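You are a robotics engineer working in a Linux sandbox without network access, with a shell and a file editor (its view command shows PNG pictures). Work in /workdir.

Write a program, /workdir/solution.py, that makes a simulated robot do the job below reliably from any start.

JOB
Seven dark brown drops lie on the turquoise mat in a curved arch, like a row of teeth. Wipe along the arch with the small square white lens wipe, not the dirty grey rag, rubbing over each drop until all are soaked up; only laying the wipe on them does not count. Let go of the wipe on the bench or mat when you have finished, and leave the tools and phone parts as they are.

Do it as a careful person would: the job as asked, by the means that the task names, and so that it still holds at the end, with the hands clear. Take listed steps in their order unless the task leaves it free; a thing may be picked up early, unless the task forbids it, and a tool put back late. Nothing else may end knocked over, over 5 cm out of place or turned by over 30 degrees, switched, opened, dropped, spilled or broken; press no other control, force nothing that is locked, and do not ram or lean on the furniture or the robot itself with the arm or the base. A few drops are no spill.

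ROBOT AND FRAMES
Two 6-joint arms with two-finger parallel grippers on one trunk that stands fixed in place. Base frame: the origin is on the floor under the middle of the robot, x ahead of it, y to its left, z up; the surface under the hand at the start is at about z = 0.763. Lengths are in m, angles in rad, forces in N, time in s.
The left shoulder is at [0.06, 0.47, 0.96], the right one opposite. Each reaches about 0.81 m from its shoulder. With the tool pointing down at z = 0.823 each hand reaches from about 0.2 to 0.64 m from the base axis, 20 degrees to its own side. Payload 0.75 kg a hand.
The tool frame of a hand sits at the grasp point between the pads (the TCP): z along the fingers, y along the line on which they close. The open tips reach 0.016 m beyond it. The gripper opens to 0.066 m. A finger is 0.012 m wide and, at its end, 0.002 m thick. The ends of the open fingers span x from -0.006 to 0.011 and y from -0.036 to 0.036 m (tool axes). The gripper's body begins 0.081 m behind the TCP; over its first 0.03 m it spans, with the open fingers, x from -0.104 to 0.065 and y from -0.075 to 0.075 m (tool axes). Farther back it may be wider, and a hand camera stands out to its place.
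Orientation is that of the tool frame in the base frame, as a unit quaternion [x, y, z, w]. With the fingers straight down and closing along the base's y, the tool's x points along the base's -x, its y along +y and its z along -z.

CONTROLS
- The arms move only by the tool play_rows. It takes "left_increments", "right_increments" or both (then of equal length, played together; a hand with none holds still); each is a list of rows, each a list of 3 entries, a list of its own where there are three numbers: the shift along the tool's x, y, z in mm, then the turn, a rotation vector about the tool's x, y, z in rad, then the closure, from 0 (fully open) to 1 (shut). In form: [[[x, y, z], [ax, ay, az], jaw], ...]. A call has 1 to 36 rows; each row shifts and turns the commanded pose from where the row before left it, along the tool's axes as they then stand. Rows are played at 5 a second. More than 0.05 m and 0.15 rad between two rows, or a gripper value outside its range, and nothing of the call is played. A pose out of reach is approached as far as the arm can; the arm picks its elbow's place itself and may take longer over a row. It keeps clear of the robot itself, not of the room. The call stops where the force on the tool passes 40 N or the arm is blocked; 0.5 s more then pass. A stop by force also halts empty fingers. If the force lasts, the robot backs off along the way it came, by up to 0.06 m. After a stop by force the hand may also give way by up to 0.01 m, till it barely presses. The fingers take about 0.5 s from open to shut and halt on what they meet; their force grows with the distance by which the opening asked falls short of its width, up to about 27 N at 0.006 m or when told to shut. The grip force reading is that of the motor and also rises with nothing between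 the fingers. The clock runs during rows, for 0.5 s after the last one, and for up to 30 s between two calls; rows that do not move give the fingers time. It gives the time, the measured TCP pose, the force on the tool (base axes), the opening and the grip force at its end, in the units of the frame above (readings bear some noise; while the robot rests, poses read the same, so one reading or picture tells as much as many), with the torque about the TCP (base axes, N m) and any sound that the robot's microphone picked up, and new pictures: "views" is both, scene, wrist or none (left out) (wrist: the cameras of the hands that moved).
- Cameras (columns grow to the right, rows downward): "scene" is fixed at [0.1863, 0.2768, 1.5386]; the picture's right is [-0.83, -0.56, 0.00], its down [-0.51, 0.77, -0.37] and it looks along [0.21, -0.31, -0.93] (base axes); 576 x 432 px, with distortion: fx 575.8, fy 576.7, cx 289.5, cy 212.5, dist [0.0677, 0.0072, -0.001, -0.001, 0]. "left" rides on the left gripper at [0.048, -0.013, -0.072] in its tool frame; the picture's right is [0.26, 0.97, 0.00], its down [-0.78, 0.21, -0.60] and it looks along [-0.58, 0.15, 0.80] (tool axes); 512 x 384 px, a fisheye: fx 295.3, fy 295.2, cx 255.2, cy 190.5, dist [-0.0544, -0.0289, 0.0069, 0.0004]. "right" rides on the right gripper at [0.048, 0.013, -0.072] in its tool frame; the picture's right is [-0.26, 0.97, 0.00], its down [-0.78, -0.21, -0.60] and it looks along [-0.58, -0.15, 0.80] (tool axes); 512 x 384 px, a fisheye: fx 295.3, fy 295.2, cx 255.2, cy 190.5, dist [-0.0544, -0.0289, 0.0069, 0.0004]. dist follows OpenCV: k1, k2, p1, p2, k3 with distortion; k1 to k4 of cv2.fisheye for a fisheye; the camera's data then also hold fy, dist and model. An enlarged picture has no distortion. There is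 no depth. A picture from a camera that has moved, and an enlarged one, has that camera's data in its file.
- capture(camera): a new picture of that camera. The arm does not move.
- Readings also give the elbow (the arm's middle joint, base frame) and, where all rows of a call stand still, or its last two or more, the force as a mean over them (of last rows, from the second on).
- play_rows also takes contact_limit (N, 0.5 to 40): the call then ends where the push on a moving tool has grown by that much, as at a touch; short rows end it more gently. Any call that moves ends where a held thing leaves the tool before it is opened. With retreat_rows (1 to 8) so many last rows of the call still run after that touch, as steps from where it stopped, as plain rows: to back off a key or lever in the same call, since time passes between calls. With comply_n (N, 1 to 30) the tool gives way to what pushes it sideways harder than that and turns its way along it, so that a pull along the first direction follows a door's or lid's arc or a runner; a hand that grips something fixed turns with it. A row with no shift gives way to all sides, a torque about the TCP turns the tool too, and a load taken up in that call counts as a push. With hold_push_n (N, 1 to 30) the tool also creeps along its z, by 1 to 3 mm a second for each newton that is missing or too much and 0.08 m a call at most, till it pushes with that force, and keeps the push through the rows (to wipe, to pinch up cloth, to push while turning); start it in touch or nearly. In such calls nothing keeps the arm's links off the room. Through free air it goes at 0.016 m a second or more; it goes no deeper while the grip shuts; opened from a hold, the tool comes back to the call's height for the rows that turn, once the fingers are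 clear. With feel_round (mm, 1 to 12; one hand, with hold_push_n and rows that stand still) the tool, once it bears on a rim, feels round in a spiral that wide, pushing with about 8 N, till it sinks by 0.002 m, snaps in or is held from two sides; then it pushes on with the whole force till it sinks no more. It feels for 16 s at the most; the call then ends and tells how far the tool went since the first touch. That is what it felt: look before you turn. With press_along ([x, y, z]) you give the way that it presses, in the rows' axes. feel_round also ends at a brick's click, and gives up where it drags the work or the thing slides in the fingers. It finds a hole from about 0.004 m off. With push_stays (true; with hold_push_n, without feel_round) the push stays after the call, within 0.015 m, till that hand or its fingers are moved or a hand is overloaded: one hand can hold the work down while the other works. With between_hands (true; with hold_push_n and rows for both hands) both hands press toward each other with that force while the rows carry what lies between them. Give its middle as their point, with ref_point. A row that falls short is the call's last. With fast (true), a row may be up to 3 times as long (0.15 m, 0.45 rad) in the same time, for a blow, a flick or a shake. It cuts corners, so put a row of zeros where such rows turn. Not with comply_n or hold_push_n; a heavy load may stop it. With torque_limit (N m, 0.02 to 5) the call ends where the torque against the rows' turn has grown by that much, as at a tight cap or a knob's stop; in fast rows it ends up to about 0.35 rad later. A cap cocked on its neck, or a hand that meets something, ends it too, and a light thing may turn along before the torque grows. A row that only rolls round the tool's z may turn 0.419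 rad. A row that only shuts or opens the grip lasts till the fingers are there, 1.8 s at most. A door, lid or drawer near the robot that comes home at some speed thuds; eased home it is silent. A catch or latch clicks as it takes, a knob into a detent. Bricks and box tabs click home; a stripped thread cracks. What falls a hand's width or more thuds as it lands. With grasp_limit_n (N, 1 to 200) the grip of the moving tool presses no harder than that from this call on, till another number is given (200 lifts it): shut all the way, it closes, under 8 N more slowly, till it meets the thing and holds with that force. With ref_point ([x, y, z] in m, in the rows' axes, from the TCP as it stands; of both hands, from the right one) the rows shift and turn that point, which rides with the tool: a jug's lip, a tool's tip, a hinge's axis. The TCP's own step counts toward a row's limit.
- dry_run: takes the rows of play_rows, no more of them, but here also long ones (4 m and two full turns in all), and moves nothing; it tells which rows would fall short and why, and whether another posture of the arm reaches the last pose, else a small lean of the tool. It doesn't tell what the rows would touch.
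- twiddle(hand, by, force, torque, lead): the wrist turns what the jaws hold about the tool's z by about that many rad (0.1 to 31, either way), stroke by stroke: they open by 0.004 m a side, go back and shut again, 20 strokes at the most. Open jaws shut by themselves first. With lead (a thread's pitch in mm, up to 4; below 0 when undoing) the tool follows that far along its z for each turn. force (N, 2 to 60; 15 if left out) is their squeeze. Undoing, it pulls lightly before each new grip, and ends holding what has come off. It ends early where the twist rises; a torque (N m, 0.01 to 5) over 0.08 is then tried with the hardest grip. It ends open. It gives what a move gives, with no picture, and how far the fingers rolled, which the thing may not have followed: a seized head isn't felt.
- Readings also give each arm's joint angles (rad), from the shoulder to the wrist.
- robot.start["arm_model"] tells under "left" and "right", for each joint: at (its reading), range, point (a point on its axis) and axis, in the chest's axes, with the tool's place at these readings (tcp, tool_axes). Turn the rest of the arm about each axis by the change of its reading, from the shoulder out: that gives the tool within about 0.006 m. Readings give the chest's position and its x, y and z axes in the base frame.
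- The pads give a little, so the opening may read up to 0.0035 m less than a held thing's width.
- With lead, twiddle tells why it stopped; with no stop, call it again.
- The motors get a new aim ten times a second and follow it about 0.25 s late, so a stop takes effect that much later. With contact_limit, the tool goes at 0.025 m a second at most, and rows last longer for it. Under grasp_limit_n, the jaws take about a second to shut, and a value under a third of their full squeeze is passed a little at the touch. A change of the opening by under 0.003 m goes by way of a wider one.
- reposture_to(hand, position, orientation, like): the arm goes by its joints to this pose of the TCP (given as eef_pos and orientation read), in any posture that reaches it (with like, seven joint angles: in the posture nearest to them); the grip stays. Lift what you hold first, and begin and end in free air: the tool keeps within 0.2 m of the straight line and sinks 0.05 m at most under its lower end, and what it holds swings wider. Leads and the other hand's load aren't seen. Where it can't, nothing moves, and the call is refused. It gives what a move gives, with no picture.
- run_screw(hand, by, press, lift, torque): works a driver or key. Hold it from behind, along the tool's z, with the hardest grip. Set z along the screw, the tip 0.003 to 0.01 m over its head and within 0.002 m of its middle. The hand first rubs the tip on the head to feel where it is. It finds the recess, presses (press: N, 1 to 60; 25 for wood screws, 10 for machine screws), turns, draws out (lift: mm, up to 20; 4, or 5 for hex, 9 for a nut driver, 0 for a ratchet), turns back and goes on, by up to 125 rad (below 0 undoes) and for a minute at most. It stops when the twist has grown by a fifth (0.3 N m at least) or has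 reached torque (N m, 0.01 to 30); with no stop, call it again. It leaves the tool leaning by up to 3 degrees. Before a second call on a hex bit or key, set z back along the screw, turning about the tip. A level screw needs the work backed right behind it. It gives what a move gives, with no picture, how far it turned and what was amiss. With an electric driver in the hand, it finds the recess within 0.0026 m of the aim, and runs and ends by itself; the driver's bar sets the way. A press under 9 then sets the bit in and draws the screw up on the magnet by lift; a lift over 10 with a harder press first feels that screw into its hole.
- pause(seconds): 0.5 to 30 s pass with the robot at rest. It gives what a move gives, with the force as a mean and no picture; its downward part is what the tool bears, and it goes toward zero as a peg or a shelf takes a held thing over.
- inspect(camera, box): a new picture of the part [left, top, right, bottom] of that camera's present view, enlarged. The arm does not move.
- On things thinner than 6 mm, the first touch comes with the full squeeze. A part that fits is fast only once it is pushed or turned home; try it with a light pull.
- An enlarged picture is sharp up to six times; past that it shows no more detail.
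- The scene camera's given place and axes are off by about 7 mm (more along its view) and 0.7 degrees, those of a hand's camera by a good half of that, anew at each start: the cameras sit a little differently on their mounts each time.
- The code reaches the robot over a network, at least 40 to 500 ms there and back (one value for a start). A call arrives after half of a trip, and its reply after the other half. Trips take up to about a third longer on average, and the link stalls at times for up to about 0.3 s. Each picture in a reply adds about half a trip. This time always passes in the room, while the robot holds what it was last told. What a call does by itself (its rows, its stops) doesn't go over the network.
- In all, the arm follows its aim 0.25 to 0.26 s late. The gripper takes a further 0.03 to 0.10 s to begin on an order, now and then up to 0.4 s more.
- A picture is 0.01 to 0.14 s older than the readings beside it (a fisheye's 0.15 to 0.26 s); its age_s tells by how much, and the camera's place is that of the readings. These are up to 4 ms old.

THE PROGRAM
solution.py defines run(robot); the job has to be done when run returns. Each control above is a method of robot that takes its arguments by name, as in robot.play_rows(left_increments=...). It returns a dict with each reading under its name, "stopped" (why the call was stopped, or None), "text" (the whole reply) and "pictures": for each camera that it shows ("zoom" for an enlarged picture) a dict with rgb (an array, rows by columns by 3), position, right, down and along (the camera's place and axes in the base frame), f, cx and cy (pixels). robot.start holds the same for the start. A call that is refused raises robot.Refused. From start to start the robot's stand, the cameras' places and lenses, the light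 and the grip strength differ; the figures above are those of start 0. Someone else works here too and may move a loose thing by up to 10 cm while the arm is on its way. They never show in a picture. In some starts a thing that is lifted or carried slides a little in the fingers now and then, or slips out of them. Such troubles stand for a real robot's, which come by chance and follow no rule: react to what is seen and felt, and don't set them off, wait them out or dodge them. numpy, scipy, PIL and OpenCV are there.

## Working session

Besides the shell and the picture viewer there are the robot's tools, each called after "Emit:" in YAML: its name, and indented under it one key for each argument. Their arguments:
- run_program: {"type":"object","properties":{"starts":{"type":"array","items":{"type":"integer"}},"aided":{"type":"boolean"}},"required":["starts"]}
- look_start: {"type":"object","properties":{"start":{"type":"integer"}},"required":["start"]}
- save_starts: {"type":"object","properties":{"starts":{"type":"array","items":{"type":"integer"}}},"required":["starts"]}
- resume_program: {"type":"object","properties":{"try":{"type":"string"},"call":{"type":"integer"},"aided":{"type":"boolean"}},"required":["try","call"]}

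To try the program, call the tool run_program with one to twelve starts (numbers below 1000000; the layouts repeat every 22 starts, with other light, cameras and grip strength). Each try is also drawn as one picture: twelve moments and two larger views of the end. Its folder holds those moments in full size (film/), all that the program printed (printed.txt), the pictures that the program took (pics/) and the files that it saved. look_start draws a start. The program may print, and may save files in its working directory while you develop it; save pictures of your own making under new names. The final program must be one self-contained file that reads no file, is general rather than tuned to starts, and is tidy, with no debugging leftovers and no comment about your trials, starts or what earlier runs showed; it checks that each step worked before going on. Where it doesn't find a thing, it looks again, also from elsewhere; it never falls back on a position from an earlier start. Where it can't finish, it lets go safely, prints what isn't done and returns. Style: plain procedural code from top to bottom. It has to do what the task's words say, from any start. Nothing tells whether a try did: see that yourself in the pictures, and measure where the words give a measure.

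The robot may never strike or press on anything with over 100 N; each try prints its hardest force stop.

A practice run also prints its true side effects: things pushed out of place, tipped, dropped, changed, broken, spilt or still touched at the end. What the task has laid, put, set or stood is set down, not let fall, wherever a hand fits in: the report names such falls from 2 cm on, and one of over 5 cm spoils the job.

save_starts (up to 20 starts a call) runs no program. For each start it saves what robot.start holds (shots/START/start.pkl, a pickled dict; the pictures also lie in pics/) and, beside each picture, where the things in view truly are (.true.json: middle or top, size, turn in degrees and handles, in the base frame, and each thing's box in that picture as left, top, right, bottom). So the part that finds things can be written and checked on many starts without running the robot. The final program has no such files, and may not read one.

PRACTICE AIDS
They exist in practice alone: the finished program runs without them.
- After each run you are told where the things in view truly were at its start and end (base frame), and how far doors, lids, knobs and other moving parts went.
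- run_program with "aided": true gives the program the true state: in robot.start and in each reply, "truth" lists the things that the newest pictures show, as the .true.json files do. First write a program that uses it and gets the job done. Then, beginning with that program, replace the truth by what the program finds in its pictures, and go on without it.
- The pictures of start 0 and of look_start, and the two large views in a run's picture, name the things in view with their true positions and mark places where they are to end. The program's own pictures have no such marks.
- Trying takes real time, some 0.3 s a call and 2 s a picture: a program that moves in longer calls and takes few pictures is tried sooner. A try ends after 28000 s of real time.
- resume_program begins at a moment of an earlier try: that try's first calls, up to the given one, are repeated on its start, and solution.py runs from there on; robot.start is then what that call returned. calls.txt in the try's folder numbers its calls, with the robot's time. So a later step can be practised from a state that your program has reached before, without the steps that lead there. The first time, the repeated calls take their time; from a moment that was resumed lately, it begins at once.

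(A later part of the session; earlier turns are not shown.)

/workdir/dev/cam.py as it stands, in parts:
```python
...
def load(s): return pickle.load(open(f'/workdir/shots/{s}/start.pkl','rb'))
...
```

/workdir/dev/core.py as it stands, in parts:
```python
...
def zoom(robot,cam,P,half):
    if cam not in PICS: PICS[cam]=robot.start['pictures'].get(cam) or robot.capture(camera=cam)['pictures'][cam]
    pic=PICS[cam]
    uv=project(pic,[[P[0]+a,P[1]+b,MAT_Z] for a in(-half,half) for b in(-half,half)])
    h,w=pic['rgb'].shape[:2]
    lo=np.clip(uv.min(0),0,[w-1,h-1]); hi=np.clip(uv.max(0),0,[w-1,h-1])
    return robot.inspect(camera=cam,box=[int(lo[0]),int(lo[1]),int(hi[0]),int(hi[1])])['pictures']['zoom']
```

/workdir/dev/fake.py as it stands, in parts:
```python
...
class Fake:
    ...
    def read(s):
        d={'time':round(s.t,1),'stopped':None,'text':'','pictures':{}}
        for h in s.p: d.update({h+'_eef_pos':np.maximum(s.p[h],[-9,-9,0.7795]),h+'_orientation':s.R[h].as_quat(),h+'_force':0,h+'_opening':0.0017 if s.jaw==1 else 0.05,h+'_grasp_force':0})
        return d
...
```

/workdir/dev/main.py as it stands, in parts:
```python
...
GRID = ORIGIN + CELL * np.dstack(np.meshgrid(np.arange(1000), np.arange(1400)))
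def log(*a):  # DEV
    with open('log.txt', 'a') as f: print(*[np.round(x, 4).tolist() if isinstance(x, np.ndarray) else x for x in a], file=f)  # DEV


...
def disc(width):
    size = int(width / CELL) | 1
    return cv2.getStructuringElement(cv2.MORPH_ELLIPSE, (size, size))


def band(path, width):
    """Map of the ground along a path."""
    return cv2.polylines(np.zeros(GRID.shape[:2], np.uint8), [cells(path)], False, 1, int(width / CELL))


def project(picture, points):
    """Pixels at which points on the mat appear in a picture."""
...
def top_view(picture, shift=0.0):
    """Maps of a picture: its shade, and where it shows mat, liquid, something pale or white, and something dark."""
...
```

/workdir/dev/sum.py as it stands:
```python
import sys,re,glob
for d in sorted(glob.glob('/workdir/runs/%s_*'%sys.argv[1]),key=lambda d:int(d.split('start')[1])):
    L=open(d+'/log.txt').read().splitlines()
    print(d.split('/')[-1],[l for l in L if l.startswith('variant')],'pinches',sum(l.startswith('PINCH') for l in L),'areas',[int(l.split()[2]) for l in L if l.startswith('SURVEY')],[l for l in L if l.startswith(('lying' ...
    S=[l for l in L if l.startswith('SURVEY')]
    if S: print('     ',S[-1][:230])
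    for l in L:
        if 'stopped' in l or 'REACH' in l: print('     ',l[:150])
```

```bash
cd /workdir; python dev/sum.py 038; ls runs | tail -8; cat runs/038_start1/log.txt | cut -c1-190 | grep -v '^GLIDE' | tail -130
```

```text
038_start1 ['variant 0'] pinches 1 areas [393, 156, 103, 79, 6, 0] ['arch rubbed True', 'lying 263.75', 'put down True']
      SURVEY area 0 []
          3  t 283.0 [0.3478, 0.2382, 0.7805] [3.0, -5.0, -6.0] [-0.0, -0.0, 0.0] F [2.0, -0.3, 1.4] open 0.0255 stopped in row 1 (left hand): the force on 
038_start4 ['variant 1'] pinches 1 areas [275, 223, 175, 115, 129, 98] ['arch rubbed True', 'lying 241.75', 'put down True']
      SURVEY area 98 [(26, 0.333, 0.176), (19, 0.387, 0.075), (14, 0.337, 0.048), (13, 0.384, 0.042), (10, 0.325, 0.158), (9, 0.403, 0.122), (6, 0.371, 0.09)]
          24  t 118.0 [0.3009, 0.0809, 0.778] [76.0, -72.0, -4.0] [-0.08, -0.05, -0.76] F [11.3, -17.7, -0.3] open 0.0005 stopped in row 17 (left hand): the
038_start10 ['variant 2'] pinches 3 areas [337, 227, 137, 180, 193, 167] ['arch rubbed True', 'lying 273.5', 'put down True']
      SURVEY area 167 [(82, 0.405, 0.116), (25, 0.296, 0.054), (23, 0.327, 0.115), (23, 0.358, 0.114), (8, 0.415, 0.095), (6, 0.364, 0.033)]
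038_start13 ['variant 3'] pinches 2 areas [309, 241, 197, 157, 161, 172] ['arch rubbed True', 'lying 250.24999999999997', 'put down True']
      SURVEY area 172 [(74, 0.397, 0.046), (45, 0.335, 0.084), (42, 0.364, 0.027), (10, 0.379, 0.062)]
          20  t 107.1 [0.321, 0.0628, 0.7818] [74.0, -51.0, -2.0] [-0.11, -0.08, -0.58] F [1.7, -4.2, 1.3] open 0.002 stopped in row 19 (left hand): the for
          6  t 150.7 [0.3372, 0.028, 0.7867] [-67.0, -55.0, -6.0] [-0.03, -0.01, -2.44] F [6.6, -11.4, 0.1] open 0.002 stopped in row 5 (left hand): the for
          19  t 154.3 [0.3352, 0.1057, 0.8334] [1.0, 174.0, 21.0] [-0.7, 0.0, 0.0] F [-9.9, 11.7, 0.4] open 0.002 stopped in row 8 (left hand): the force on
          3  t 244.7 [0.3475, 0.2334, 0.7805] [4.0, -1.0, -6.0] [-0.0, -0.0, 0.0] F [-0.3, -0.5, 2.4] open 0.0235 stopped in row 1 (left hand): the force on
037_start1
037_start10
037_start13
037_start4
038_start1
038_start10
038_start13
038_start4
    2  t 16.6 [0.3504, 0.2407, 0.8199] [-5.0, 0.0, -6.0] [0.0, 0.0, 0.0] F [3.1, -0.9, 6.3] open 0.0459   
    3  t 17.8 [0.3504, 0.2404, 0.7872] [-5.0, 1.0, -6.0] [0.0, 0.0, 0.0] F [2.2, -1.2, 5.4] open 0.0459   
    3 4 t 19.0 [0.3506, 0.2401, 0.7819] [-5.0, 1.0, -1.0] [0.0, 0.0, 0.0] F [3.7, -2.0, 7.3] open 0.0459   
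    3 4 t 20.3 [0.3508, 0.2399, 0.7815] [-5.0, 1.0, -10.0] [0.0, 0.0, 0.0] F [0.1, 0.7, 14.7] open 0.0453   
    3  t 21.9 [0.3509, 0.2377, 0.7809] [-5.0, 3.0, -9.0] [0.0, 0.0, 0.0] F [0.5, -3.0, 12.5] open 0.0012   
    5  t 23.5 [0.3418, 0.2454, 0.8246] [4.0, -4.0, 9.0] [0.0, 0.0, 0.0] F [-2.4, 1.3, -9.3] open 0.0012   
PINCH 0 True 0.0012 29.0
    6  t 25.3 [0.3365, 0.2836, 0.8524] [-2.0, 1.0, 2.0] [-0.7, 0.0, 0.0] F [10.1, -3.7, -5.2] open 0.0012   
ZOOM
hidden 13.25 t 25.3
    13  t 29.1 [0.302, 0.1684, 0.8373] [-2.0, -3.0, -3.0] [-0.0, -0.0, 1.57] F [-8.5, 11.6, 1.3] open 0.0008   
    5  t 30.8 [0.3287, 0.1682, 0.7812] [2.0, -3.0, -7.0] [-0.0, -0.0, 1.57] F [-14.5, 13.8, 14.3] open 0.0008   
    23 2 t 36.0 [0.3812, 0.1547, 0.7816] [1.0, -1.0, -8.0] [0.0, 0.0, 1.03] F [-15.1, 12.8, 7.9] open 0.0008   
    36 2 t 43.8 [0.3956, 0.081, 0.7811] [-9.0, -7.0, -10.0] [0.0, 0.0, -0.59] F [-7.3, 14.7, 7.4] open 0.0008   
    36 2 t 51.6 [0.3069, 0.0733, 0.7809] [-13.0, 5.0, -10.0] [0.0, 0.0, -2.58] F [14.0, -18.1, 7.5] open 0.0011   
    36 2 t 59.4 [0.3016, 0.2445, 0.7805] [-7.0, 13.0, -10.0] [-0.0, -0.0, -3.14] F [7.4, -18.7, 10.4] open 0.0011   
    5  t 61.0 [0.2917, 0.2615, 0.8274] [3.0, -4.0, 7.0] [-0.0, -0.0, -3.14] F [-1.9, 1.1, -10.6] open 0.0011   
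arch rubbed True
    24  t 66.5 [0.3376, 0.2839, 0.8603] [-3.0, 0.0, -6.0] [-0.7, 0.0, 0.0] F [-1.0, -0.5, 4.4] open 0.0012   
ZOOM
hidden 0.0 t 66.5
SURVEY area 393 [(206, 0.324, 0.23), (151, 0.322, 0.167), (20, 0.377, 0.065), (16, 0.398, 0.113)]
STROKE [0.3236, 0.2304] 206 to [0.4236, 0.1998] cost 200.7
    9  t 69.6 [0.2989, 0.2599, 0.8377] [-1.0, -2.0, -4.0] [-0.0, -0.0, -0.87] F [-8.9, 8.7, -0.2] open 0.0012   
    5  t 71.2 [0.3176, 0.2387, 0.7808] [-0.0, -4.0, -7.0] [-0.0, -0.0, -0.87] F [-10.8, 11.0, 13.8] open 0.0012   
    26  t 77.0 [0.4283, 0.1959, 0.7808] [4.0, 4.0, -7.0] [-0.0, -0.0, 0.2] F [-10.1, 2.9, 8.1] open 0.0011   
    5  t 78.6 [0.4261, 0.2035, 0.8186] [6.0, -4.0, 15.0] [-0.0, -0.0, 0.2] F [-2.5, 0.4, -9.1] open 0.0011   
STROKE [0.3218, 0.1671] 151 to [0.385, 0.0155] cost 85.5
    23  t 83.9 [0.3531, 0.1864, 0.826] [0.0, -3.0, 8.0] [-0.0, -0.0, -2.78] F [12.8, -10.2, -5.7] open 0.0007   
    4  t 85.3 [0.3297, 0.1727, 0.7908] [-4.0, -0.0, -7.0] [-0.0, -0.0, -2.78] F [2.3, -2.6, 5.7] open 0.0011   
    11  t 88.1 [0.2986, 0.1412, 0.7806] [-6.0, -6.0, -7.0] [0.0, 0.0, -2.14] F [-6.3, 15.6, 8.2] open 0.0011   
    36  t 96.0 [0.3903, 0.0161, 0.7819] [4.0, 1.0, -8.0] [-0.09, -0.07, -0.58] F [-12.3, 13.6, 9.8] open 0.0011   
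    5  t 97.6 [0.3892, 0.0229, 0.8097] [5.0, -6.0, 24.0] [-0.09, -0.07, -0.58] F [-1.8, 1.4, -8.2] open 0.0011   
    2  t 98.7 [0.3957, 0.0146, 0.8332] [3.0, -4.0, 16.0] [-0.09, -0.07, -0.58] F [-6.3, 8.2, -5.5] open 0.0011   
STROKE [0.3773, 0.065] 20 to [0.2778, -0.0186] cost 7.9
    14  t 102.1 [0.4031, 0.091, 0.8181] [3.0, -2.0, 16.0] [-0.0, -0.0, -2.44] F [15.7, -18.3, -5.1] open 0.0011   
    5  t 103.7 [0.3876, 0.0703, 0.7857] [-4.0, -1.0, -7.0] [-0.0, -0.0, -2.44] F [3.1, -4.2, 5.3] open 0.0011   
    30  t 110.4 [0.2807, -0.0186, 0.7805] [-9.0, -7.0, -6.0] [-0.02, -0.01, -2.44] F [-6.9, 21.8, 6.6] open 0.0011   
    4  t 111.8 [0.2721, -0.0159, 0.811] [-0.0, -9.0, 23.0] [-0.02, -0.01, -2.44] F [-0.5, 2.0, -9.0] open 0.0011   
    2  t 112.8 [0.2732, -0.0278, 0.8347] [-2.0, -7.0, 14.0] [-0.02, -0.01, -2.44] F [-3.0, 10.5, -5.1] open 0.0011   
    19  t 117.2 [0.3355, 0.2832, 0.8529] [-1.0, 1.0, 1.0] [-0.7, 0.0, 0.0] F [9.0, -3.7, -5.4] open 0.0011   
ZOOM
hidden 0.0 t 117.2
SURVEY area 156 [(73, 0.319, 0.169), (34, 0.323, 0.227), (16, 0.397, 0.113), (15, 0.377, 0.066), (10, 0.401, 0.196), (8, 0.308, 0.094)]
STROKE [0.3191, 0.169] 73 to [0.3823, 0.0174] cost 42.4
    22  t 122.9 [0.3508, 0.1884, 0.8386] [-0.0, -3.0, -5.0] [-0.0, -0.0, -2.78] F [-10.3, 11.5, 1.0] open 0.0011   
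    4  t 124.3 [0.327, 0.1752, 0.7926] [-4.0, -1.0, -9.0] [-0.0, -0.0, -2.78] F [2.9, -2.6, 6.5] open 0.0011   
    11  t 127.1 [0.2958, 0.1433, 0.7806] [-6.0, -7.0, -7.0] [0.0, 0.0, -2.13] F [-5.7, 15.9, 8.4] open 0.0011   
    36  t 134.9 [0.3876, 0.0185, 0.7822] [4.0, -1.0, -8.0] [-0.08, -0.06, -0.58] F [-13.0, 14.2, 10.4] open 0.0011   
    5  t 136.6 [0.3869, 0.0257, 0.8107] [5.0, -8.0, 23.0] [-0.08, -0.06, -0.58] F [-0.7, 1.9, -8.6] open 0.0011   
    2  t 137.6 [0.3948, 0.0153, 0.8373] [1.0, -5.0, 12.0] [-0.08, -0.06, -0.58] F [-7.0, 11.4, -5.3] open 0.0011   
STROKE [0.3234, 0.2271] 34 to [0.3969, 0.0251] cost 49.4
    9  t 140.1 [0.3082, 0.259, 0.8306] [0.0, -0.0, 3.0] [-0.0, -0.0, -1.22] F [10.5, -10.0, -5.8] open 0.0011   
    5  t 141.7 [0.3178, 0.2365, 0.7805] [1.0, -6.0, -6.0] [-0.0, -0.0, -1.22] F [-10.4, 11.8, 11.8] open 0.0012   
    10  t 144.3 [0.3363, 0.1906, 0.7808] [-2.0, -7.0, -7.0] [0.0, 0.0, -1.22] F [-10.6, 13.5, 7.3] open 0.0012   
    36  t 152.1 [0.3976, 0.0258, 0.7817] [-3.0, -10.0, -8.0] [-0.09, -0.07, -1.22] F [-13.5, 20.9, 10.0] open 0.0012   
    5  t 153.7 [0.3914, 0.0269, 0.8105] [3.0, -11.0, 24.0] [-0.09, -0.07, -1.22] F [-1.0, 1.2, -8.6] open 0.0012   
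    2  t 154.8 [0.3967, 0.0134, 0.8384] [0.0, -8.0, 11.0] [-0.09, -0.07, -1.22] F [-9.1, 12.8, -4.4] open 0.0012   
STROKE [0.3975, 0.1134] 16 to [0.2919, 0.0151] cost 12.5
    5  t 156.4 [0.3704, 0.1452, 0.8234] [2.0, -4.0, 11.0] [-0.0, -0.0, -0.88] F [12.9, -13.9, -5.7] open 0.0012   
    5  t 158.0 [0.39, 0.1253, 0.7809] [2.0, -7.0, -7.0] [-0.0, -0.0, -0.88] F [-12.5, 13.7, 7.5] open 0.0012   
    7  t 160.0 [0.4054, 0.0943, 0.781] [-3.0, -7.0, -7.0] [0.0, 0.0, -1.19] F [-14.1, 17.8, 7.1] open 0.0011   
    36  t 167.8 [0.2908, 0.0243, 0.7802] [-11.0, -8.0, 4.0] [-0.0, -0.0, -3.08] F [13.7, -16.8, 2.3] open 0.0011   
    4  t 169.3 [0.2783, 0.0275, 0.8132] [1.0, -11.0, 21.0] [-0.0, -0.0, -3.08] F [-0.2, 2.0, -8.7] open 0.0011   
    2  t 170.3 [0.2809, 0.0144, 0.8357] [-0.0, -9.0, 13.0] [-0.0, -0.0, -3.08] F [-3.4, 7.8, -5.9] open 0.0011   
    24  t 175.7 [0.3351, 0.2852, 0.8554] [-0.0, -1.0, -1.0] [-0.7, 0.0, 0.0] F [7.8, -2.6, -2.1] open 0.001   
ZOOM
hidden 0.0 t 175.7
SURVEY area 103 [(59, 0.32, 0.169), (30, 0.307, 0.093), (10, 0.401, 0.195), (4, 0.354, 0.187)]
STROKE [0.32, 0.1689] 59 to [0.3831, 0.0173] cost 41.9
    22  t 181.3 [0.3507, 0.1904, 0.8378] [1.0, -5.0, -4.0] [-0.0, -0.0, -2.78] F [-10.3, 11.3, 0.9] open 0.001   
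    4  t 182.7 [0.327, 0.176, 0.7916] [-4.0, -2.0, -8.0] [-0.0, -0.0, -2.78] F [3.7, -3.1, 5.5] open 0.001   
    11  t 185.6 [0.2956, 0.1435, 0.7803] [-5.0, -8.0, -6.0] [0.0, 0.0, -2.13] F [-5.3, 14.4, 7.5] open 0.0012   
    36  t 193.5 [0.3888, 0.019, 0.7821] [4.0, -2.0, -8.0] [-0.09, -0.06, -0.58] F [-11.7, 13.8, 10.5] open 0.0012   
    5  t 195.1 [0.3878, 0.0254, 0.8102] [5.0, -9.0, 24.0] [-0.09, -0.06, -0.58] F [-1.5, 1.2, -9.5] open 0.001   
    2  t 196.1 [0.3951, 0.0154, 0.8361] [3.0, -7.0, 13.0] [-0.09, -0.06, -0.58] F [-7.7, 10.9, -5.2] open 0.001   
STROKE [0.3069, 0.0927] 30 to [0.2821, -0.0229] cost 22.2
    12  t 199.2 [0.3261, 0.1259, 0.8231] [1.0, -5.0, 11.0] [-0.0, -0.0, -2.09] F [11.0, -15.1, -5.1] open 0.001   
    5  t 200.8 [0.3139, 0.1031, 0.7805] [-1.0, -8.0, -6.0] [-0.0, -0.0, -2.09] F [-10.3, 16.6, 11.7] open 0.001   
    28  t 207.0 [0.2889, -0.0247, 0.7809] [-8.0, -9.0, -7.0] [-0.04, -0.02, -1.51] F [-7.0, 22.2, 12.4] open 0.0008   
    5  t 208.7 [0.2806, -0.023, 0.8088] [-0.0, -11.0, 25.0] [-0.04, -0.02, -1.51] F [0.2, 2.4, -9.1] open 0.0013   
    2  t 209.7 [0.2813, -0.037, 0.8368] [-1.0, -7.0, 12.0] [-0.04, -0.02, -1.51] F [-4.6, 12.0, -5.0] open 0.0013   
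STROKE [0.4008, 0.1954] 10 to [0.3455, 0.091] cost 7.4
    11  t 212.5 [0.4062, 0.2301, 0.8246] [4.0, -1.0, 9.0] [-0.0, -0.0, -1.75] F [14.3, -10.9, -4.0] open 0.0013   
    5  t 214.1 [0.4036, 0.2055, 0.7802] [1.0, -6.0, -6.0] [-0.0, -0.0, -1.75] F [-13.5, 12.2, 9.9] open 0.0013   
    28  t 220.3 [0.3479, 0.0888, 0.7804] [-4.0, -6.0, -4.0] [-0.0, -0.0, -2.33] F [-8.4, 15.1, 5.0] open 0.0013   
    4  t 221.8 [0.3418, 0.0917, 0.8163] [2.0, -9.0, 18.0] [-0.0, -0.0, -2.33] F [-0.2, 1.1, -9.2] open 0.001   
    19  t 226.2 [0.3345, 0.2842, 0.8514] [0.0, 0.0, 3.0] [-0.7, 0.0, 0.0] F [11.7, -3.4, -6.9] open 0.001   
ZOOM
hidden 0.0 t 226.2
SURVEY area 79 [(52, 0.32, 0.169), (27, 0.364, 0.045)]
STROKE [0.3203, 0.1689] 52 to [0.3786, 0.0057] cost 42.7
    6  t 228.7 [0.2878, 0.1864, 0.8375] [1.0, -3.0, -3.0] [-0.0, -0.0, -0.35] F [-7.5, 11.1, -0.1] open 0.001   
    5  t 230.3 [0.3131, 0.1752, 0.7808] [4.0, -2.0, -7.0] [-0.0, -0.0, -0.35] F [-13.2, 14.0, 15.4] open 0.001   
    5  t 232.0 [0.3365, 0.1631, 0.7811] [3.0, 0.0, -7.0] [0.0, 0.0, -0.48] F [-15.0, 12.7, 9.5] open 0.001   
    36  t 239.8 [0.3833, 0.0048, 0.7813] [-8.0, -8.0, -7.0] [-0.11, -0.07, -1.65] F [-9.7, 21.4, 10.3] open 0.0013   
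    5  t 241.4 [0.3741, 0.0054, 0.8092] [1.0, -9.0, 25.0] [-0.11, -0.07, -1.65] F [-1.2, 1.6, -8.9] open 0.0013   
    2  t 242.4 [0.3767, -0.0069, 0.8349] [-0.0, -6.0, 14.0] [-0.11, -0.07, -1.65] F [-6.5, 10.1, -5.0] open 0.0013   
STROKE [0.3639, 0.0448] 27 to [0.2765, -0.0198] cost 7.1
    9  t 244.9 [0.3938, 0.0632, 0.8167] [2.0, -2.0, 17.0] [-0.0, -0.0, -2.79] F [15.3, -19.5, -6.8] open 0.0012   
    4  t 246.3 [0.3713, 0.0513, 0.7902] [-3.0, -1.0, -7.0] [-0.0, -0.0, -2.79] F [3.7, -3.1, 5.5] open 0.0012   
    26  t 252.1 [0.2835, -0.023, 0.7803] [-11.0, -6.0, -6.0] [-0.02, -0.01, -2.26] F [-6.6, 24.5, 9.0] open 0.0012   
    5  t 253.8 [0.2724, -0.0187, 0.8099] [-0.0, -10.0, 24.0] [-0.02, -0.01, -2.26] F [-0.2, 2.3, -8.6] open 0.0012   
    2  t 254.8 [0.274, -0.0328, 0.8366] [-2.0, -6.0, 12.0] [-0.02, -0.01, -2.26] F [-4.9, 12.9, -4.6] open 0.0012   
    18  t 259.2 [0.3345, 0.2843, 0.8534] [0.0, 0.0, 1.0] [-0.7, 0.0, 0.0] F [9.8, -4.5, -5.5] open 0.0012   
ZOOM
hidden 0.0 t 259.2
SURVEY area 6 [(6, 0.293, 0.022)]
STROKE [0.293, 0.022] 6 to [0.3872, 0.0121] cost 8.0
    10  t 262.5 [0.2682, 0.0023, 0.8349] [-1.0, -5.0, -1.0] [-0.0, -0.0, 0.86] F [-8.3, 18.4, -0.4] open 0.0012   
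    4  t 263.9 [0.287, 0.0192, 0.7897] [-0.0, 1.0, -6.0] [-0.0, -0.0, 0.86] F [1.9, -4.5, 5.7] open 0.0012   
    26  t 269.7 [0.389, 0.0122, 0.782] [1.0, -4.0, -8.0] [-0.11, -0.08, -0.95] F [-12.1, 17.7, 11.1] open 0.0012   
    5  t 271.3 [0.386, 0.0166, 0.8094] [4.0, -8.0, 25.0] [-0.11, -0.08, -0.95] F [-1.6, 2.0, -9.5] open 0.0012   
    2  t 272.4 [0.3923, 0.0074, 0.8335] [1.0, -7.0, 16.0] [-0.11, -0.08, -0.95] F [-6.6, 9.2, -4.5] open 0.0012   
    10  t 275.0 [0.3338, 0.2828, 0.8506] [1.0, 2.0, 3.0] [-0.7, 0.0, 0.0] F [11.7, -4.3, -8.4] open 0.0012   
ZOOM
hidden 0.0 t 275.0
SURVEY area 0 []
clean []
    6  t 277.3 [0.2947, 0.2382, 0.838] [1.0, -3.0, -4.0] [-0.0, -0.0, 0.0] F [-9.4, 9.5, 0.6] open 0.0012   
    5  t 279.0 [0.3221, 0.2367, 0.7809] [3.0, -2.0, -7.0] [-0.0, -0.0, 0.0] F [-13.9, 9.5, 13.6] open 0.0012   
    6  t 280.8 [0.3452, 0.2326, 0.7808] [5.0, 1.0, -7.0] [-0.0, -0.0, 0.0] F [-17.3, 8.6, 11.7] open 0.0012   
    3  t 282.2 [0.3465, 0.2334, 0.7801] [4.0, 0.0, -6.0] [-0.0, -0.0, 0.0] F [-9.5, 5.1, 10.1] open 0.0132   
    3  t 283.0 [0.3478, 0.2382, 0.7805] [3.0, -5.0, -6.0] [-0.0, -0.0, 0.0] F [2.0, -0.3, 1.4] open 0.0255 stopped in row 1 (left hand): the force on the tool passed i  
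    3  t 284.2 [0.3503, 0.236, 0.7861] [5.0, -2.0, 8.0] [0.0, 0.0, 0.0] F [-4.9, 2.7, -7.8] open 0.0326   
    3  t 285.4 [0.3638, 0.2364, 0.8222] [6.0, -2.0, 12.0] [0.0, 0.0, 0.0] F [-2.6, 0.4, -9.3] open 0.066   
lying 263.75
put down True
    7  t 289.1 [0.3668, 0.2356, 0.9166] [3.0, -1.0, 12.0] [0.0, 0.0, 0.0] F [-1.0, -0.8, -8.9] open 0.066   
    7  t 291.1 [0.3625, 0.4176, 0.9944] [-3.0, 2.0, 6.0] [0.0, 0.0, 0.0] F [14.7, -2.7, 0.3] open 0.066   
```

```bash
cd /workdir; ls runs/038_start13/pics | head -40; python - <<'E'
import glob,numpy as np
from PIL import Image
T=[]
for d,k in (('038_start13',-1),('038_start13',2),('038_start1',-1),('038_start10',-1)):
    fs=sorted(glob.glob('/workdir/runs/%s/pics/*zoom.png'%d),key=lambda f:int(f.split('/')[-1].split('_')[0]))
    im=Image.open(fs[k]).convert('RGB'); print(fs[k],im.size); T.append(im.resize((640,640*im.size[1]//im.size[0])))
O=Image.new('RGB',(1280,2*max(t.size[1] for t in T)))
for i,t in enumerate(T): O.paste(t,(640*(i%2),O.size[1]//2*(i//2)))
O.save('/tmp/a.png')
E
```

```text
000_left.json
000_left.png
000_right.json
000_right.png
000_scene.json
000_scene.png
003_scene.json
003_scene.png
004_zoom.json
004_zoom.png
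009_left.json
009_left.png
015_left.json
015_left.png
027_left.json
027_left.png
038_zoom.json
038_zoom.png
053_zoom.json
053_zoom.png
074_zoom.json
074_zoom.png
093_zoom.json
093_zoom.png
105_zoom.json
105_zoom.png
117_zoom.json
117_zoom.png
133_zoom.json
133_zoom.png
143_left.json
143_left.png
146_scene.json
146_scene.png
/workdir/runs/038_start13/pics/133_zoom.png (576, 435)
/workdir/runs/038_start13/pics/053_zoom.png (576, 435)
/workdir/runs/038_start1/pics/132_zoom.png (576, 435)
/workdir/runs/038_start10/pics/154_zoom.png (576, 435)
```

View /tmp/a.png

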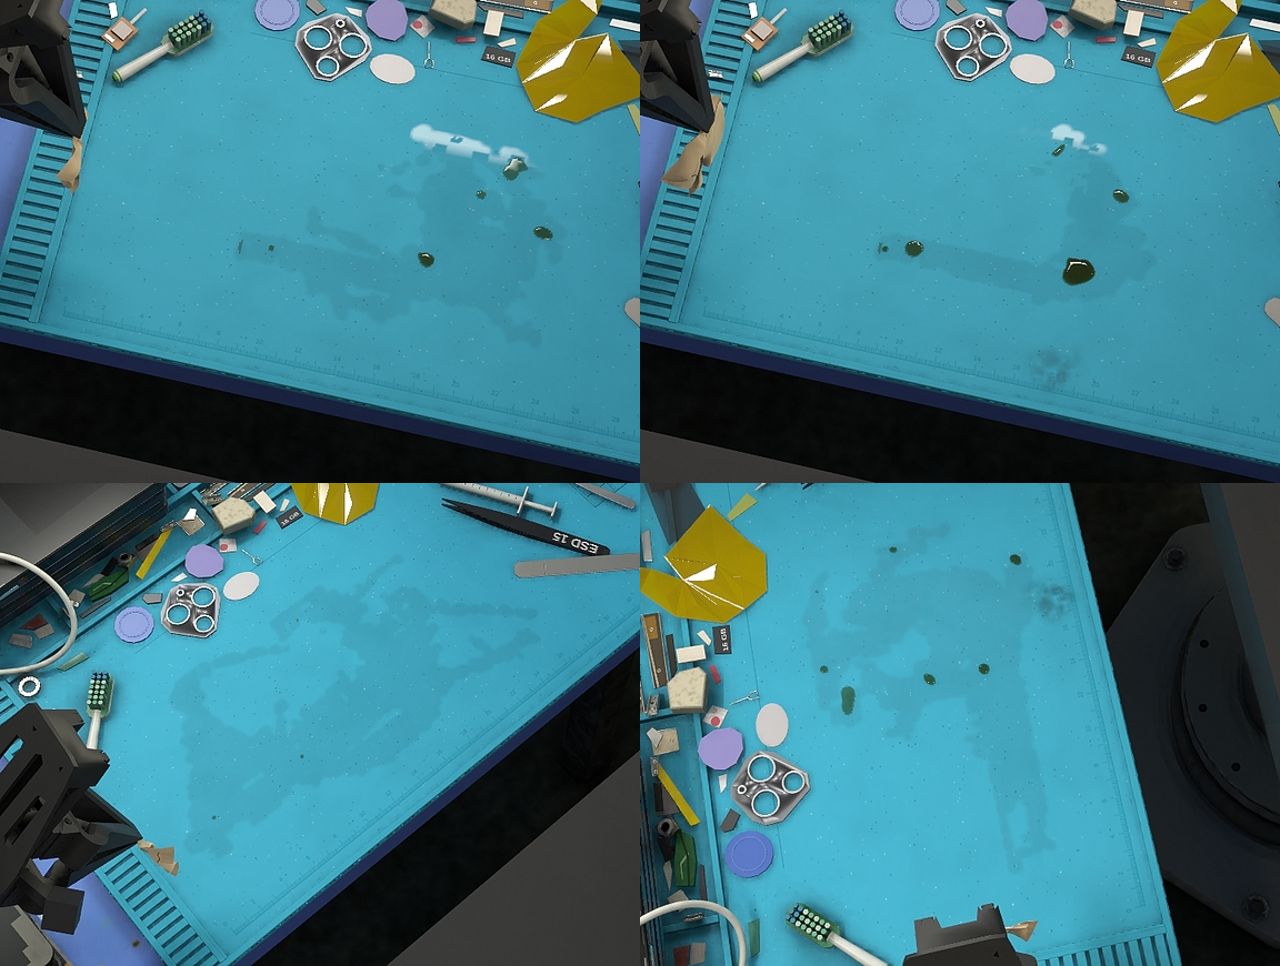

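```bash
cd /workdir; cat > /tmp/det.py <<'E'
import sys,glob,json,re,ast,numpy as np,cv2
sys.path.insert(0,'/workdir/dev')
import main as M
from PIL import Image
def lp(f):
    j=json.load(open(f[:-4]+'.json')); p={k:(np.array(v) if isinstance(v,list) else v) for k,v in j.items()}
    p['rgb']=np.array(Image.open(f).convert('RGB')); return p
T=[]
for arg in sys.argv[1:]:
    d,k=arg.split(':'); d='/workdir/runs/'+d
    L=open(d+'/log.txt').read().splitlines()
    shift=np.array(ast.literal_eval(re.search(r'shift (\[.*?\])',[l for l in L if l.startswith('seen')][0]).group(1)))
    fs=sorted(glob.glob(d+'/pics/*zoom.png'),key=lambda f:int(f.split('/')[-1].split('_')[0]))
    p=lp(fs[int(k)])
    px=M.project(p,M.GRID-shift).astype(np.float32)
    c=cv2.GaussianBlur(cv2.remap(p['rgb'].astype(np.float32),px[...,0],px[...,1],cv2.INTER_LINEAR),(0,0),1.0)
    R,G,B=c.transpose(2,0,1); v=M.top_view(p,shift)
    mc=np.median(c[v['mat']],axis=0)
    chroma=(B-R)/(mc[2]-mc[0])
    sl=np.s_[330:950,200:600]
    a=np.clip(c[sl],0,255).astype(np.uint8); b=np.dstack([np.clip(chroma[sl]*200,0,255).astype(np.uint8)]*3).copy()
    b[(chroma[sl]<0.72)]=[255,255,0]; b[(chroma[sl]<0.6)]=[0,0,255]; b[v['liquid'][sl]]=[255,0,0]
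    T.append(np.vstack([np.rot90(a)[:, ::-1],np.rot90(b)[:, ::-1]]))
    print(arg,mc)
Image.fromarray(np.hstack(T)).save('/tmp/a.png')
E
python /tmp/det.py 038_start13:-1 038_start1:-1 038_start10:-1
```

```text
038_start13:-1 [ 63.905403 152.74368  173.57187 ]
038_start1:-1 [ 65.69878 165.53888 189.79718]
038_start10:-1 [ 68.25476 167.45007 190.74217]
```

View /tmp/a.png

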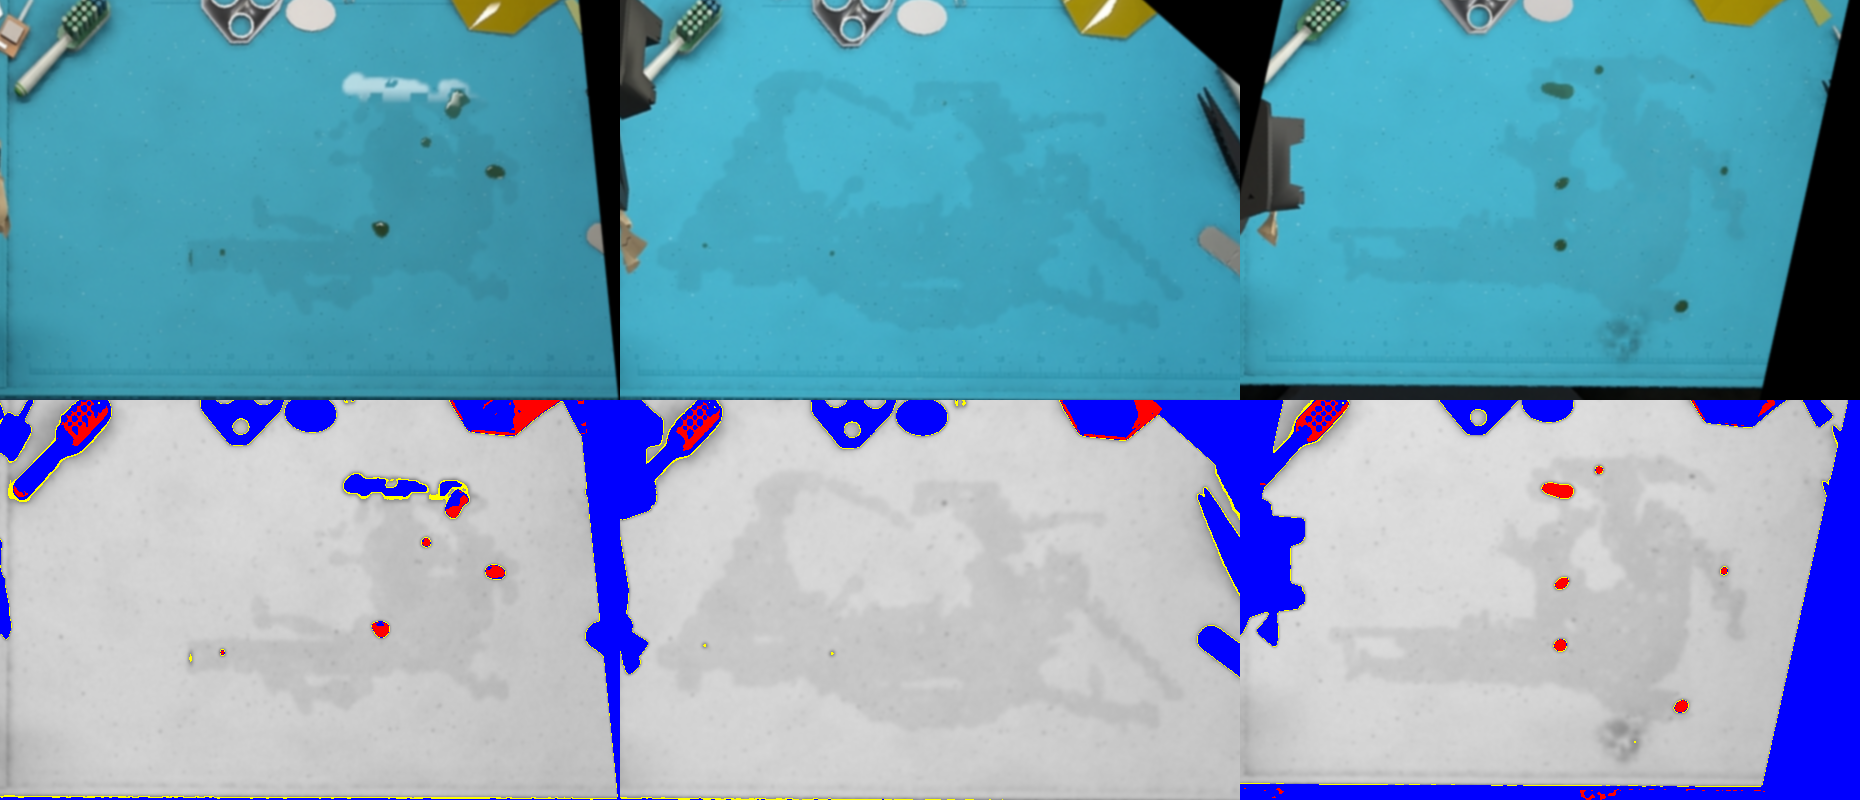

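```bash
cd /workdir; cat > /tmp/det.py <<'E'
import sys,glob,json,re,ast,numpy as np,cv2
sys.path.insert(0,'/workdir/dev')
import main as M
from PIL import Image
def lp(f):
    j=json.load(open(f[:-4]+'.json')); p={k:(np.array(v) if isinstance(v,list) else v) for k,v in j.items()}
    p['rgb']=np.array(Image.open(f).convert('RGB')); return p
for d in sorted(glob.glob('/workdir/runs/03[3-8]_*')):
    try:
        L=open(d+'/log.txt').read().splitlines()
        shift=np.array(ast.literal_eval(re.search(r'shift (\[.*?\])',[l for l in L if l.startswith('seen')][0]).group(1)))
        arch=np.array(ast.literal_eval([l for l in L if l.startswith('arch [')][0][5:]))+shift
    except Exception as e: continue
    fs=sorted(glob.glob(d+'/pics/*zoom.png'),key=lambda f:int(f.split('/')[-1].split('_')[0]))
    v0=M.top_view(lp(fs[0]),shift)
    clear=cv2.erode(cv2.morphologyEx(v0['mat'].astype(np.uint8),cv2.MORPH_CLOSE,M.disc(0.003))|M.band(arch,0.03),M.disc(0.02))
    clear&=(M.GRID[...,1]<0.25)
    for f in (fs[0],fs[-1]):
        p=lp(f)
        px=M.project(p,M.GRID-shift).astype(np.float32)
        c=cv2.GaussianBlur(cv2.remap(p['rgb'].astype(np.float32),px[...,0],px[...,1],cv2.INTER_LINEAR),(0,0),1.0)
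        R,G,B=c.transpose(2,0,1); v=M.top_view(p,shift)
        mc=np.median(c[v['mat']],axis=0); h=(G/mc[1])/(B/mc[2]+1e-6)
        old=cv2.dilate(v['liquid'].astype(np.uint8),M.disc(0.006))>0
        new=(h>1.06)&(G>1.05*R)&(clear>0)&~old
        n,lab,st,ce=cv2.connectedComponentsWithStats(new.astype(np.uint8))
        print(d[-11:],f[-12:-9],'h 99.9%% %.3f'%np.percentile(h[(clear>0)&~old&v['mat']],99.9),[(int(st[i,4]),round(float(h[lab==i].max()),2),round(float((G/mc[1])[lab==i].mean()),2),*(M.ORIGIN+M.CELL*ce[i]).round(3).tolist()) for i in np.argsort(-st[:,4])[1:5]],n-1)
E
python /tmp/det.py
```

```text
/033_start7 032 h 99.9% 1.047 [(34, 1.11, 1.03, 0.455, 0.1), (2, 1.06, 1.06, 0.403, 0.096), (2, 1.06, 1.04, 0.452, 0.097), (1, 1.07, 0.78, 0.408, 0.124)] 4
/033_start7 049 h 99.9% 1.035 [(129, 1.1, 1.33, 0.419, 0.117), (99, 1.09, 1.32, 0.418, 0.098), (34, 1.1, 1.03, 0.455, 0.1), (19, 1.07, 1.28, 0.416, 0.132)] 7
/034_start7 035 h 99.9% 1.067 [(354, 1.08, 0.95, 0.386, 0.12), (220, 1.07, 0.96, 0.388, 0.134), (47, 1.07, 0.96, 0.405, 0.109), (26, 1.07, 0.98, 0.399, 0.122)] 9
/034_start7 106 h 99.9% 1.033 [(819, 1.1, 1.33, 0.42, 0.087), (71, 1.07, 1.26, 0.419, 0.066), (36, 1.11, 1.02, 0.456, 0.102), (3, 1.07, 1.01, 0.452, 0.099)] 4
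/035_start7 058 h 99.9% 1.021 [(3, 1.06, 0.87, 0.413, 0.105)] 1
/035_start7 079 h 99.9% 1.023 [(19, 1.13, 0.78, 0.361, 0.216)] 1
/036_start1 004 h 99.9% 1.029 [(27, 1.1, 1.07, 0.451, 0.104)] 1
/036_start1 050 h 99.9% 1.019 [(8, 1.08, 1.03, 0.452, 0.105), (1, 1.06, 1.05, 0.45, 0.103)] 2
036_start10 004 h 99.9% 1.029 [(14, 1.11, 1.06, 0.46, 0.102), (2, 1.06, 1.05, 0.456, 0.1)] 2
036_start10 095 h 99.9% 1.032 [(18, 1.12, 0.83, 0.355, 0.159), (12, 1.09, 1.05, 0.46, 0.103), (1, 1.06, 1.12, 0.455, 0.099)] 3
036_start13 004 h 99.9% 1.034 [(28, 1.1, 1.09, 0.454, 0.1), (1, 1.07, 1.11, 0.401, 0.116)] 2
036_start13 066 h 99.9% 1.021 [(29, 1.09, 1.05, 0.453, 0.1)] 1
/036_start4 004 h 99.9% 1.044 [(17, 1.12, 0.63, 0.402, 0.099), (12, 1.1, 0.72, 0.405, 0.148), (10, 1.06, 0.61, 0.288, 0.095), (10, 1.08, 1.18, 0.461, 0.115)] 10
/036_start4 078 h 99.9% 1.033 [(6, 1.07, 1.18, 0.461, 0.115), (2, 1.06, 0.61, 0.288, 0.095)] 2
/037_start1 004 h 99.9% 1.028 [(30, 1.1, 1.08, 0.452, 0.104)] 1
/037_start1 078 h 99.9% 1.017 [(9, 1.09, 1.04, 0.454, 0.105)] 1
037_start10 004 h 99.9% 1.030 [(14, 1.1, 1.07, 0.46, 0.102), (2, 1.06, 1.06, 0.456, 0.1)] 2
037_start10 097 h 99.9% 1.026 [(12, 1.08, 1.04, 0.46, 0.102), (1, 1.07, 1.11, 0.454, 0.099)] 2
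037_start13 004 h 99.9% 1.034 [(28, 1.1, 1.09, 0.454, 0.1), (1, 1.06, 0.6, 0.279, 0.082), (1, 1.06, 1.18, 0.402, 0.116)] 3
037_start13 073 h 99.9% 1.036 [(1799, 1.13, 1.36, 0.408, 0.102), (351, 1.09, 1.32, 0.405, 0.057), (77, 1.08, 1.33, 0.405, 0.144), (62, 1.08, 1.37, 0.407, 0.153)] 6
/037_start4 004 h 99.9% 1.044 [(16, 1.17, 0.67, 0.411, 0.122), (13, 1.1, 0.71, 0.405, 0.149), (11, 1.06, 0.61, 0.288, 0.095), (10, 1.12, 0.66, 0.402, 0.098)] 9
/037_start4 081 h 99.9% 1.040 [(17, 1.11, 0.8, 0.346, 0.091), (6, 1.06, 0.61, 0.288, 0.096), (3, 1.06, 1.17, 0.462, 0.115)] 3
/038_start1 004 h 99.9% 1.028 [(30, 1.1, 1.08, 0.452, 0.104)] 1
/038_start1 132 h 99.9% 1.021 [(14, 1.09, 0.78, 0.323, 0.169), (9, 1.09, 1.06, 0.454, 0.105), (2, 1.06, 1.07, 0.451, 0.103)] 3
038_start10 004 h 99.9% 1.030 [(18, 1.1, 1.05, 0.46, 0.102)] 1
038_start10 154 h 99.9% 1.017 [(10, 1.08, 1.09, 0.46, 0.102)] 1
038_start13 004 h 99.9% 1.033 [(27, 1.1, 1.08, 0.454, 0.1), (1, 1.06, 0.6, 0.279, 0.082), (1, 1.07, 1.1, 0.401, 0.116)] 3
038_start13 133 h 99.9% 1.037 [(1143, 1.1, 1.37, 0.406, 0.084), (176, 1.08, 1.31, 0.406, 0.051), (35, 1.2, 1.1, 0.401, 0.049), (28, 1.09, 1.08, 0.454, 0.1)] 5
/038_start4 004 h 99.9% 1.045 [(13, 1.11, 0.63, 0.402, 0.098), (12, 1.08, 1.16, 0.462, 0.114), (11, 1.06, 0.61, 0.288, 0.095), (7, 1.07, 0.68, 0.386, 0.166)] 13
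/038_start4 136 h 99.9% 1.018 [(6, 1.07, 0.85, 0.345, 0.17), (2, 1.06, 1.23, 0.461, 0.115), (1, 1.06, 0.75, 0.33, 0.122)] 3
```

```bash
cd /workdir; grep -h '^PINCH' runs/0[23]*/log.txt | awk '{print $3,$4}' | sort | uniq -c; for d in runs/03[678]_*; do echo $d $(grep -o 'open 0.00[0-9]*' $d/log.txt | awk '{print $2}' | sort | uniq -c | awk '{printf "%s:%s ",$2,$1}'); done; grep '^PINCH' runs/03[678]_*/log.txt; cp dev/main.py dev/main_v5.py; cat /tmp/t.py; cat dev/fake.py | head -40
```

```text
     10 False 0.0
      5 False 0.0001
      3 False 0.0002
      1 True 0.0008
      1 True 0.0012
      1 True 0.0013
      1 True 0.0014
      1 True 0.0015
      3 True 0.0016
      3 True 0.0017
      2 True 0.0018
      1 True 0.0019
      2 True 0.002
runs/036_start1 0.0015:2 0.0016:8 0.0017:6
runs/036_start10 0.0001:2 0.0002:2 0.0007:11 0.0008:5 0.0011:1
runs/036_start13 0.0002:2 0.0013:3 0.0016:11 0.0017:2
runs/036_start4 0.0001:2 0.0019:15 0.0071:1
runs/037_start1 0.0001:2 0.0018:5 0.0019:3 0.0022:10
runs/037_start10 0.0002:2 0.0017:9 0.0018:7
runs/037_start13 0.0012:7 0.0013:5 0.0016:2 0.0017:2
runs/037_start4 0.0017:13 0.002:1
runs/038_start1 0.0007:1 0.0008:5 0.001:12 0.0011:27 0.0012:30 0.0013:8
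runs/038_start10 0.0001:2 0.0013:56 0.0014:24
runs/038_start13 0.0019:1 0.002:72
runs/038_start4 0.0005:75 0.0006:1 0.0011:2 0.0014:1 0.0015:5 0.0018:2
runs/036_start1/log.txt:PINCH 0 True 0.0016
runs/036_start10/log.txt:PINCH 0 False 0.0002
runs/036_start10/log.txt:PINCH -0.05 False 0.0
runs/036_start10/log.txt:PINCH 0.05 False 0.0001
runs/036_start10/log.txt:PINCH -0.09 True 0.0008
runs/036_start13/log.txt:PINCH 0 False 0.0002
runs/036_start13/log.txt:PINCH -0.05 True 0.0016
runs/036_start4/log.txt:PINCH 0 False 0.0
runs/036_start4/log.txt:PINCH -0.05 False 0.0001
runs/036_start4/log.txt:PINCH 0.05 True 0.0019
runs/037_start1/log.txt:PINCH 0 False 0.0001 19.9
runs/037_start1/log.txt:PINCH -0.05 True 0.0018 8.5
runs/037_start10/log.txt:PINCH 0 False 0.0002 17.0
runs/037_start10/log.txt:PINCH -0.05 False 0.0 18.0
runs/037_start10/log.txt:PINCH 0.05 False 0.0 12.1
runs/037_start10/log.txt:PINCH -0.09 True 0.0018 24.2
runs/037_start13/log.txt:PINCH 0 False 0.0 22.1
runs/037_start13/log.txt:PINCH -0.05 True 0.0017 27.3
runs/037_start4/log.txt:PINCH 0 False 0.0 20.1
runs/037_start4/log.txt:PINCH -0.05 False 0.0 22.3
runs/037_start4/log.txt:PINCH 0.05 True 0.0017 5.0
runs/038_start1/log.txt:PINCH 0 True 0.0012 29.0
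runs/038_start10/log.txt:PINCH 0 False 0.0 18.0
runs/038_start10/log.txt:PINCH -0.05 False 0.0001 19.2
runs/038_start10/log.txt:PINCH 0.05 True 0.0014 23.7
runs/038_start13/log.txt:PINCH 0 False 0.0 21.8
runs/038_start13/log.txt:PINCH -0.05 True 0.002 9.0
runs/038_start4/log.txt:PINCH 0 True 0.0015 29.1
import sys; sys.path.insert(0,'/workdir/dev')
import fake, main as M, numpy as np, time
r=fake.Fake(0); arm=M.new_arm(r,'left'); v=M.top_view(r.start['pictures']['scene'])
arch=np.array([[0.3382,0.1657],[0.3641,0.1589],[0.3808,0.1412],[0.388,0.1162],[0.381,0.0926],[0.3636,0.0729],[0.3383,0.0669]])+[0.06,-0.055]
b=M.map_bench(v,arch,np.zeros(2)); arm['jaw']=1.0; M.move(arm,[0.39,0.19,0.82]); b['before']=v
M.survey=lambda a,b:v; M.ROUNDS=1; M.hand_view=lambda a:v
t=time.time(); print(M.rub_arch(arm,b),r.t); print(M.rub_leftovers(arm,b) is None,r.t,r.mx,time.time()-t); print(M.put_down_wipe(arm,b),r.t)
"""kinematic stand-in for the robot: checks row limits and control flow on a saved start"""
import sys,pickle,numpy as np,time
from scipy.spatial.transform import Rotation as R
sys.path.insert(0,'/workdir/dev'); import main as M, os
os.chdir('/tmp'); open('log.txt','w')
class Fake:
    class Refused(Exception): pass
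    def __init__(s,n):
        s.start=pickle.load(open('/workdir/shots/%d/start.pkl'%n,'rb')); s.t=0; s.jaw=0; s.mx=0
        s.p={h:np.array(s.start[h+'_eef_pos']) for h in('left','right')}; s.R={h:R.from_quat(s.start[h+'_orientation']) for h in('left','right')}
    def read(s):
        d={'time':round(s.t,1),'stopped':None,'text':'','pictures':{}}
        for h in s.p: d.update({h+'_eef_pos':np.maximum(s.p[h],[-9,-9,0.7795]),h+'_orientation':s.R[h].as_quat(),h+'_force':0,h+'_opening':0.0017 if s.jaw==1 else 0.05,h+'_grasp_force':0})
        return d
    def play_rows(s,views,hold_push_n=None,press_along=None,**k):
        (key,rows),=k.items(); h=key.split('_')[0]; assert 1<=len(rows)<=36
        for d,w,j in rows:
            assert np.linalg.norm(d)<=50 and np.linalg.norm(w)<=0.15,(d,w); s.mx=max(s.mx,np.linalg.norm(w))
            s.p[h]=s.p[h]+s.R[h].apply(d)/1000; s.R[h]=s.R[h]*R.from_rotvec(w); s.jaw=j
        if hold_push_n: s.p[h][2]=0.7695
        s.t+=0.2*len(rows)+0.8; return s.read()
    def pause(s,seconds): s.t+=seconds; return s.read()
if __name__=='__main__':
    for n in (0,):
        r=Fake(n); arm=M.new_arm(r,'left'); v=M.top_view(r.start['pictures']['scene'])
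        import json
        arch=np.array([[0.3382,0.1657],[0.3641,0.1589],[0.3808,0.1412],[0.388,0.1162],[0.381,0.0926],[0.3636,0.0729],[0.3383,0.0669]])+[0.06,-0.055]
        b=M.map_bench(v,arch,np.zeros(2)); arm['jaw']=1.0; M.move(arm,[0.39,0.19,0.82])
        t=time.time(); print(M.rub_arch(arm,b),r.t)
        seq=iter([[(arch[3],5e-5),(arch[5],3e-5),(arch[0]-[0.03,0],2e-5)],[]]); M.find_puddles=lambda a,b:next(seq)
        print(M.rub_leftovers(arm,b),r.t,r.mx,time.time()-t)
    print(open('log.txt').read()[:5000])
```

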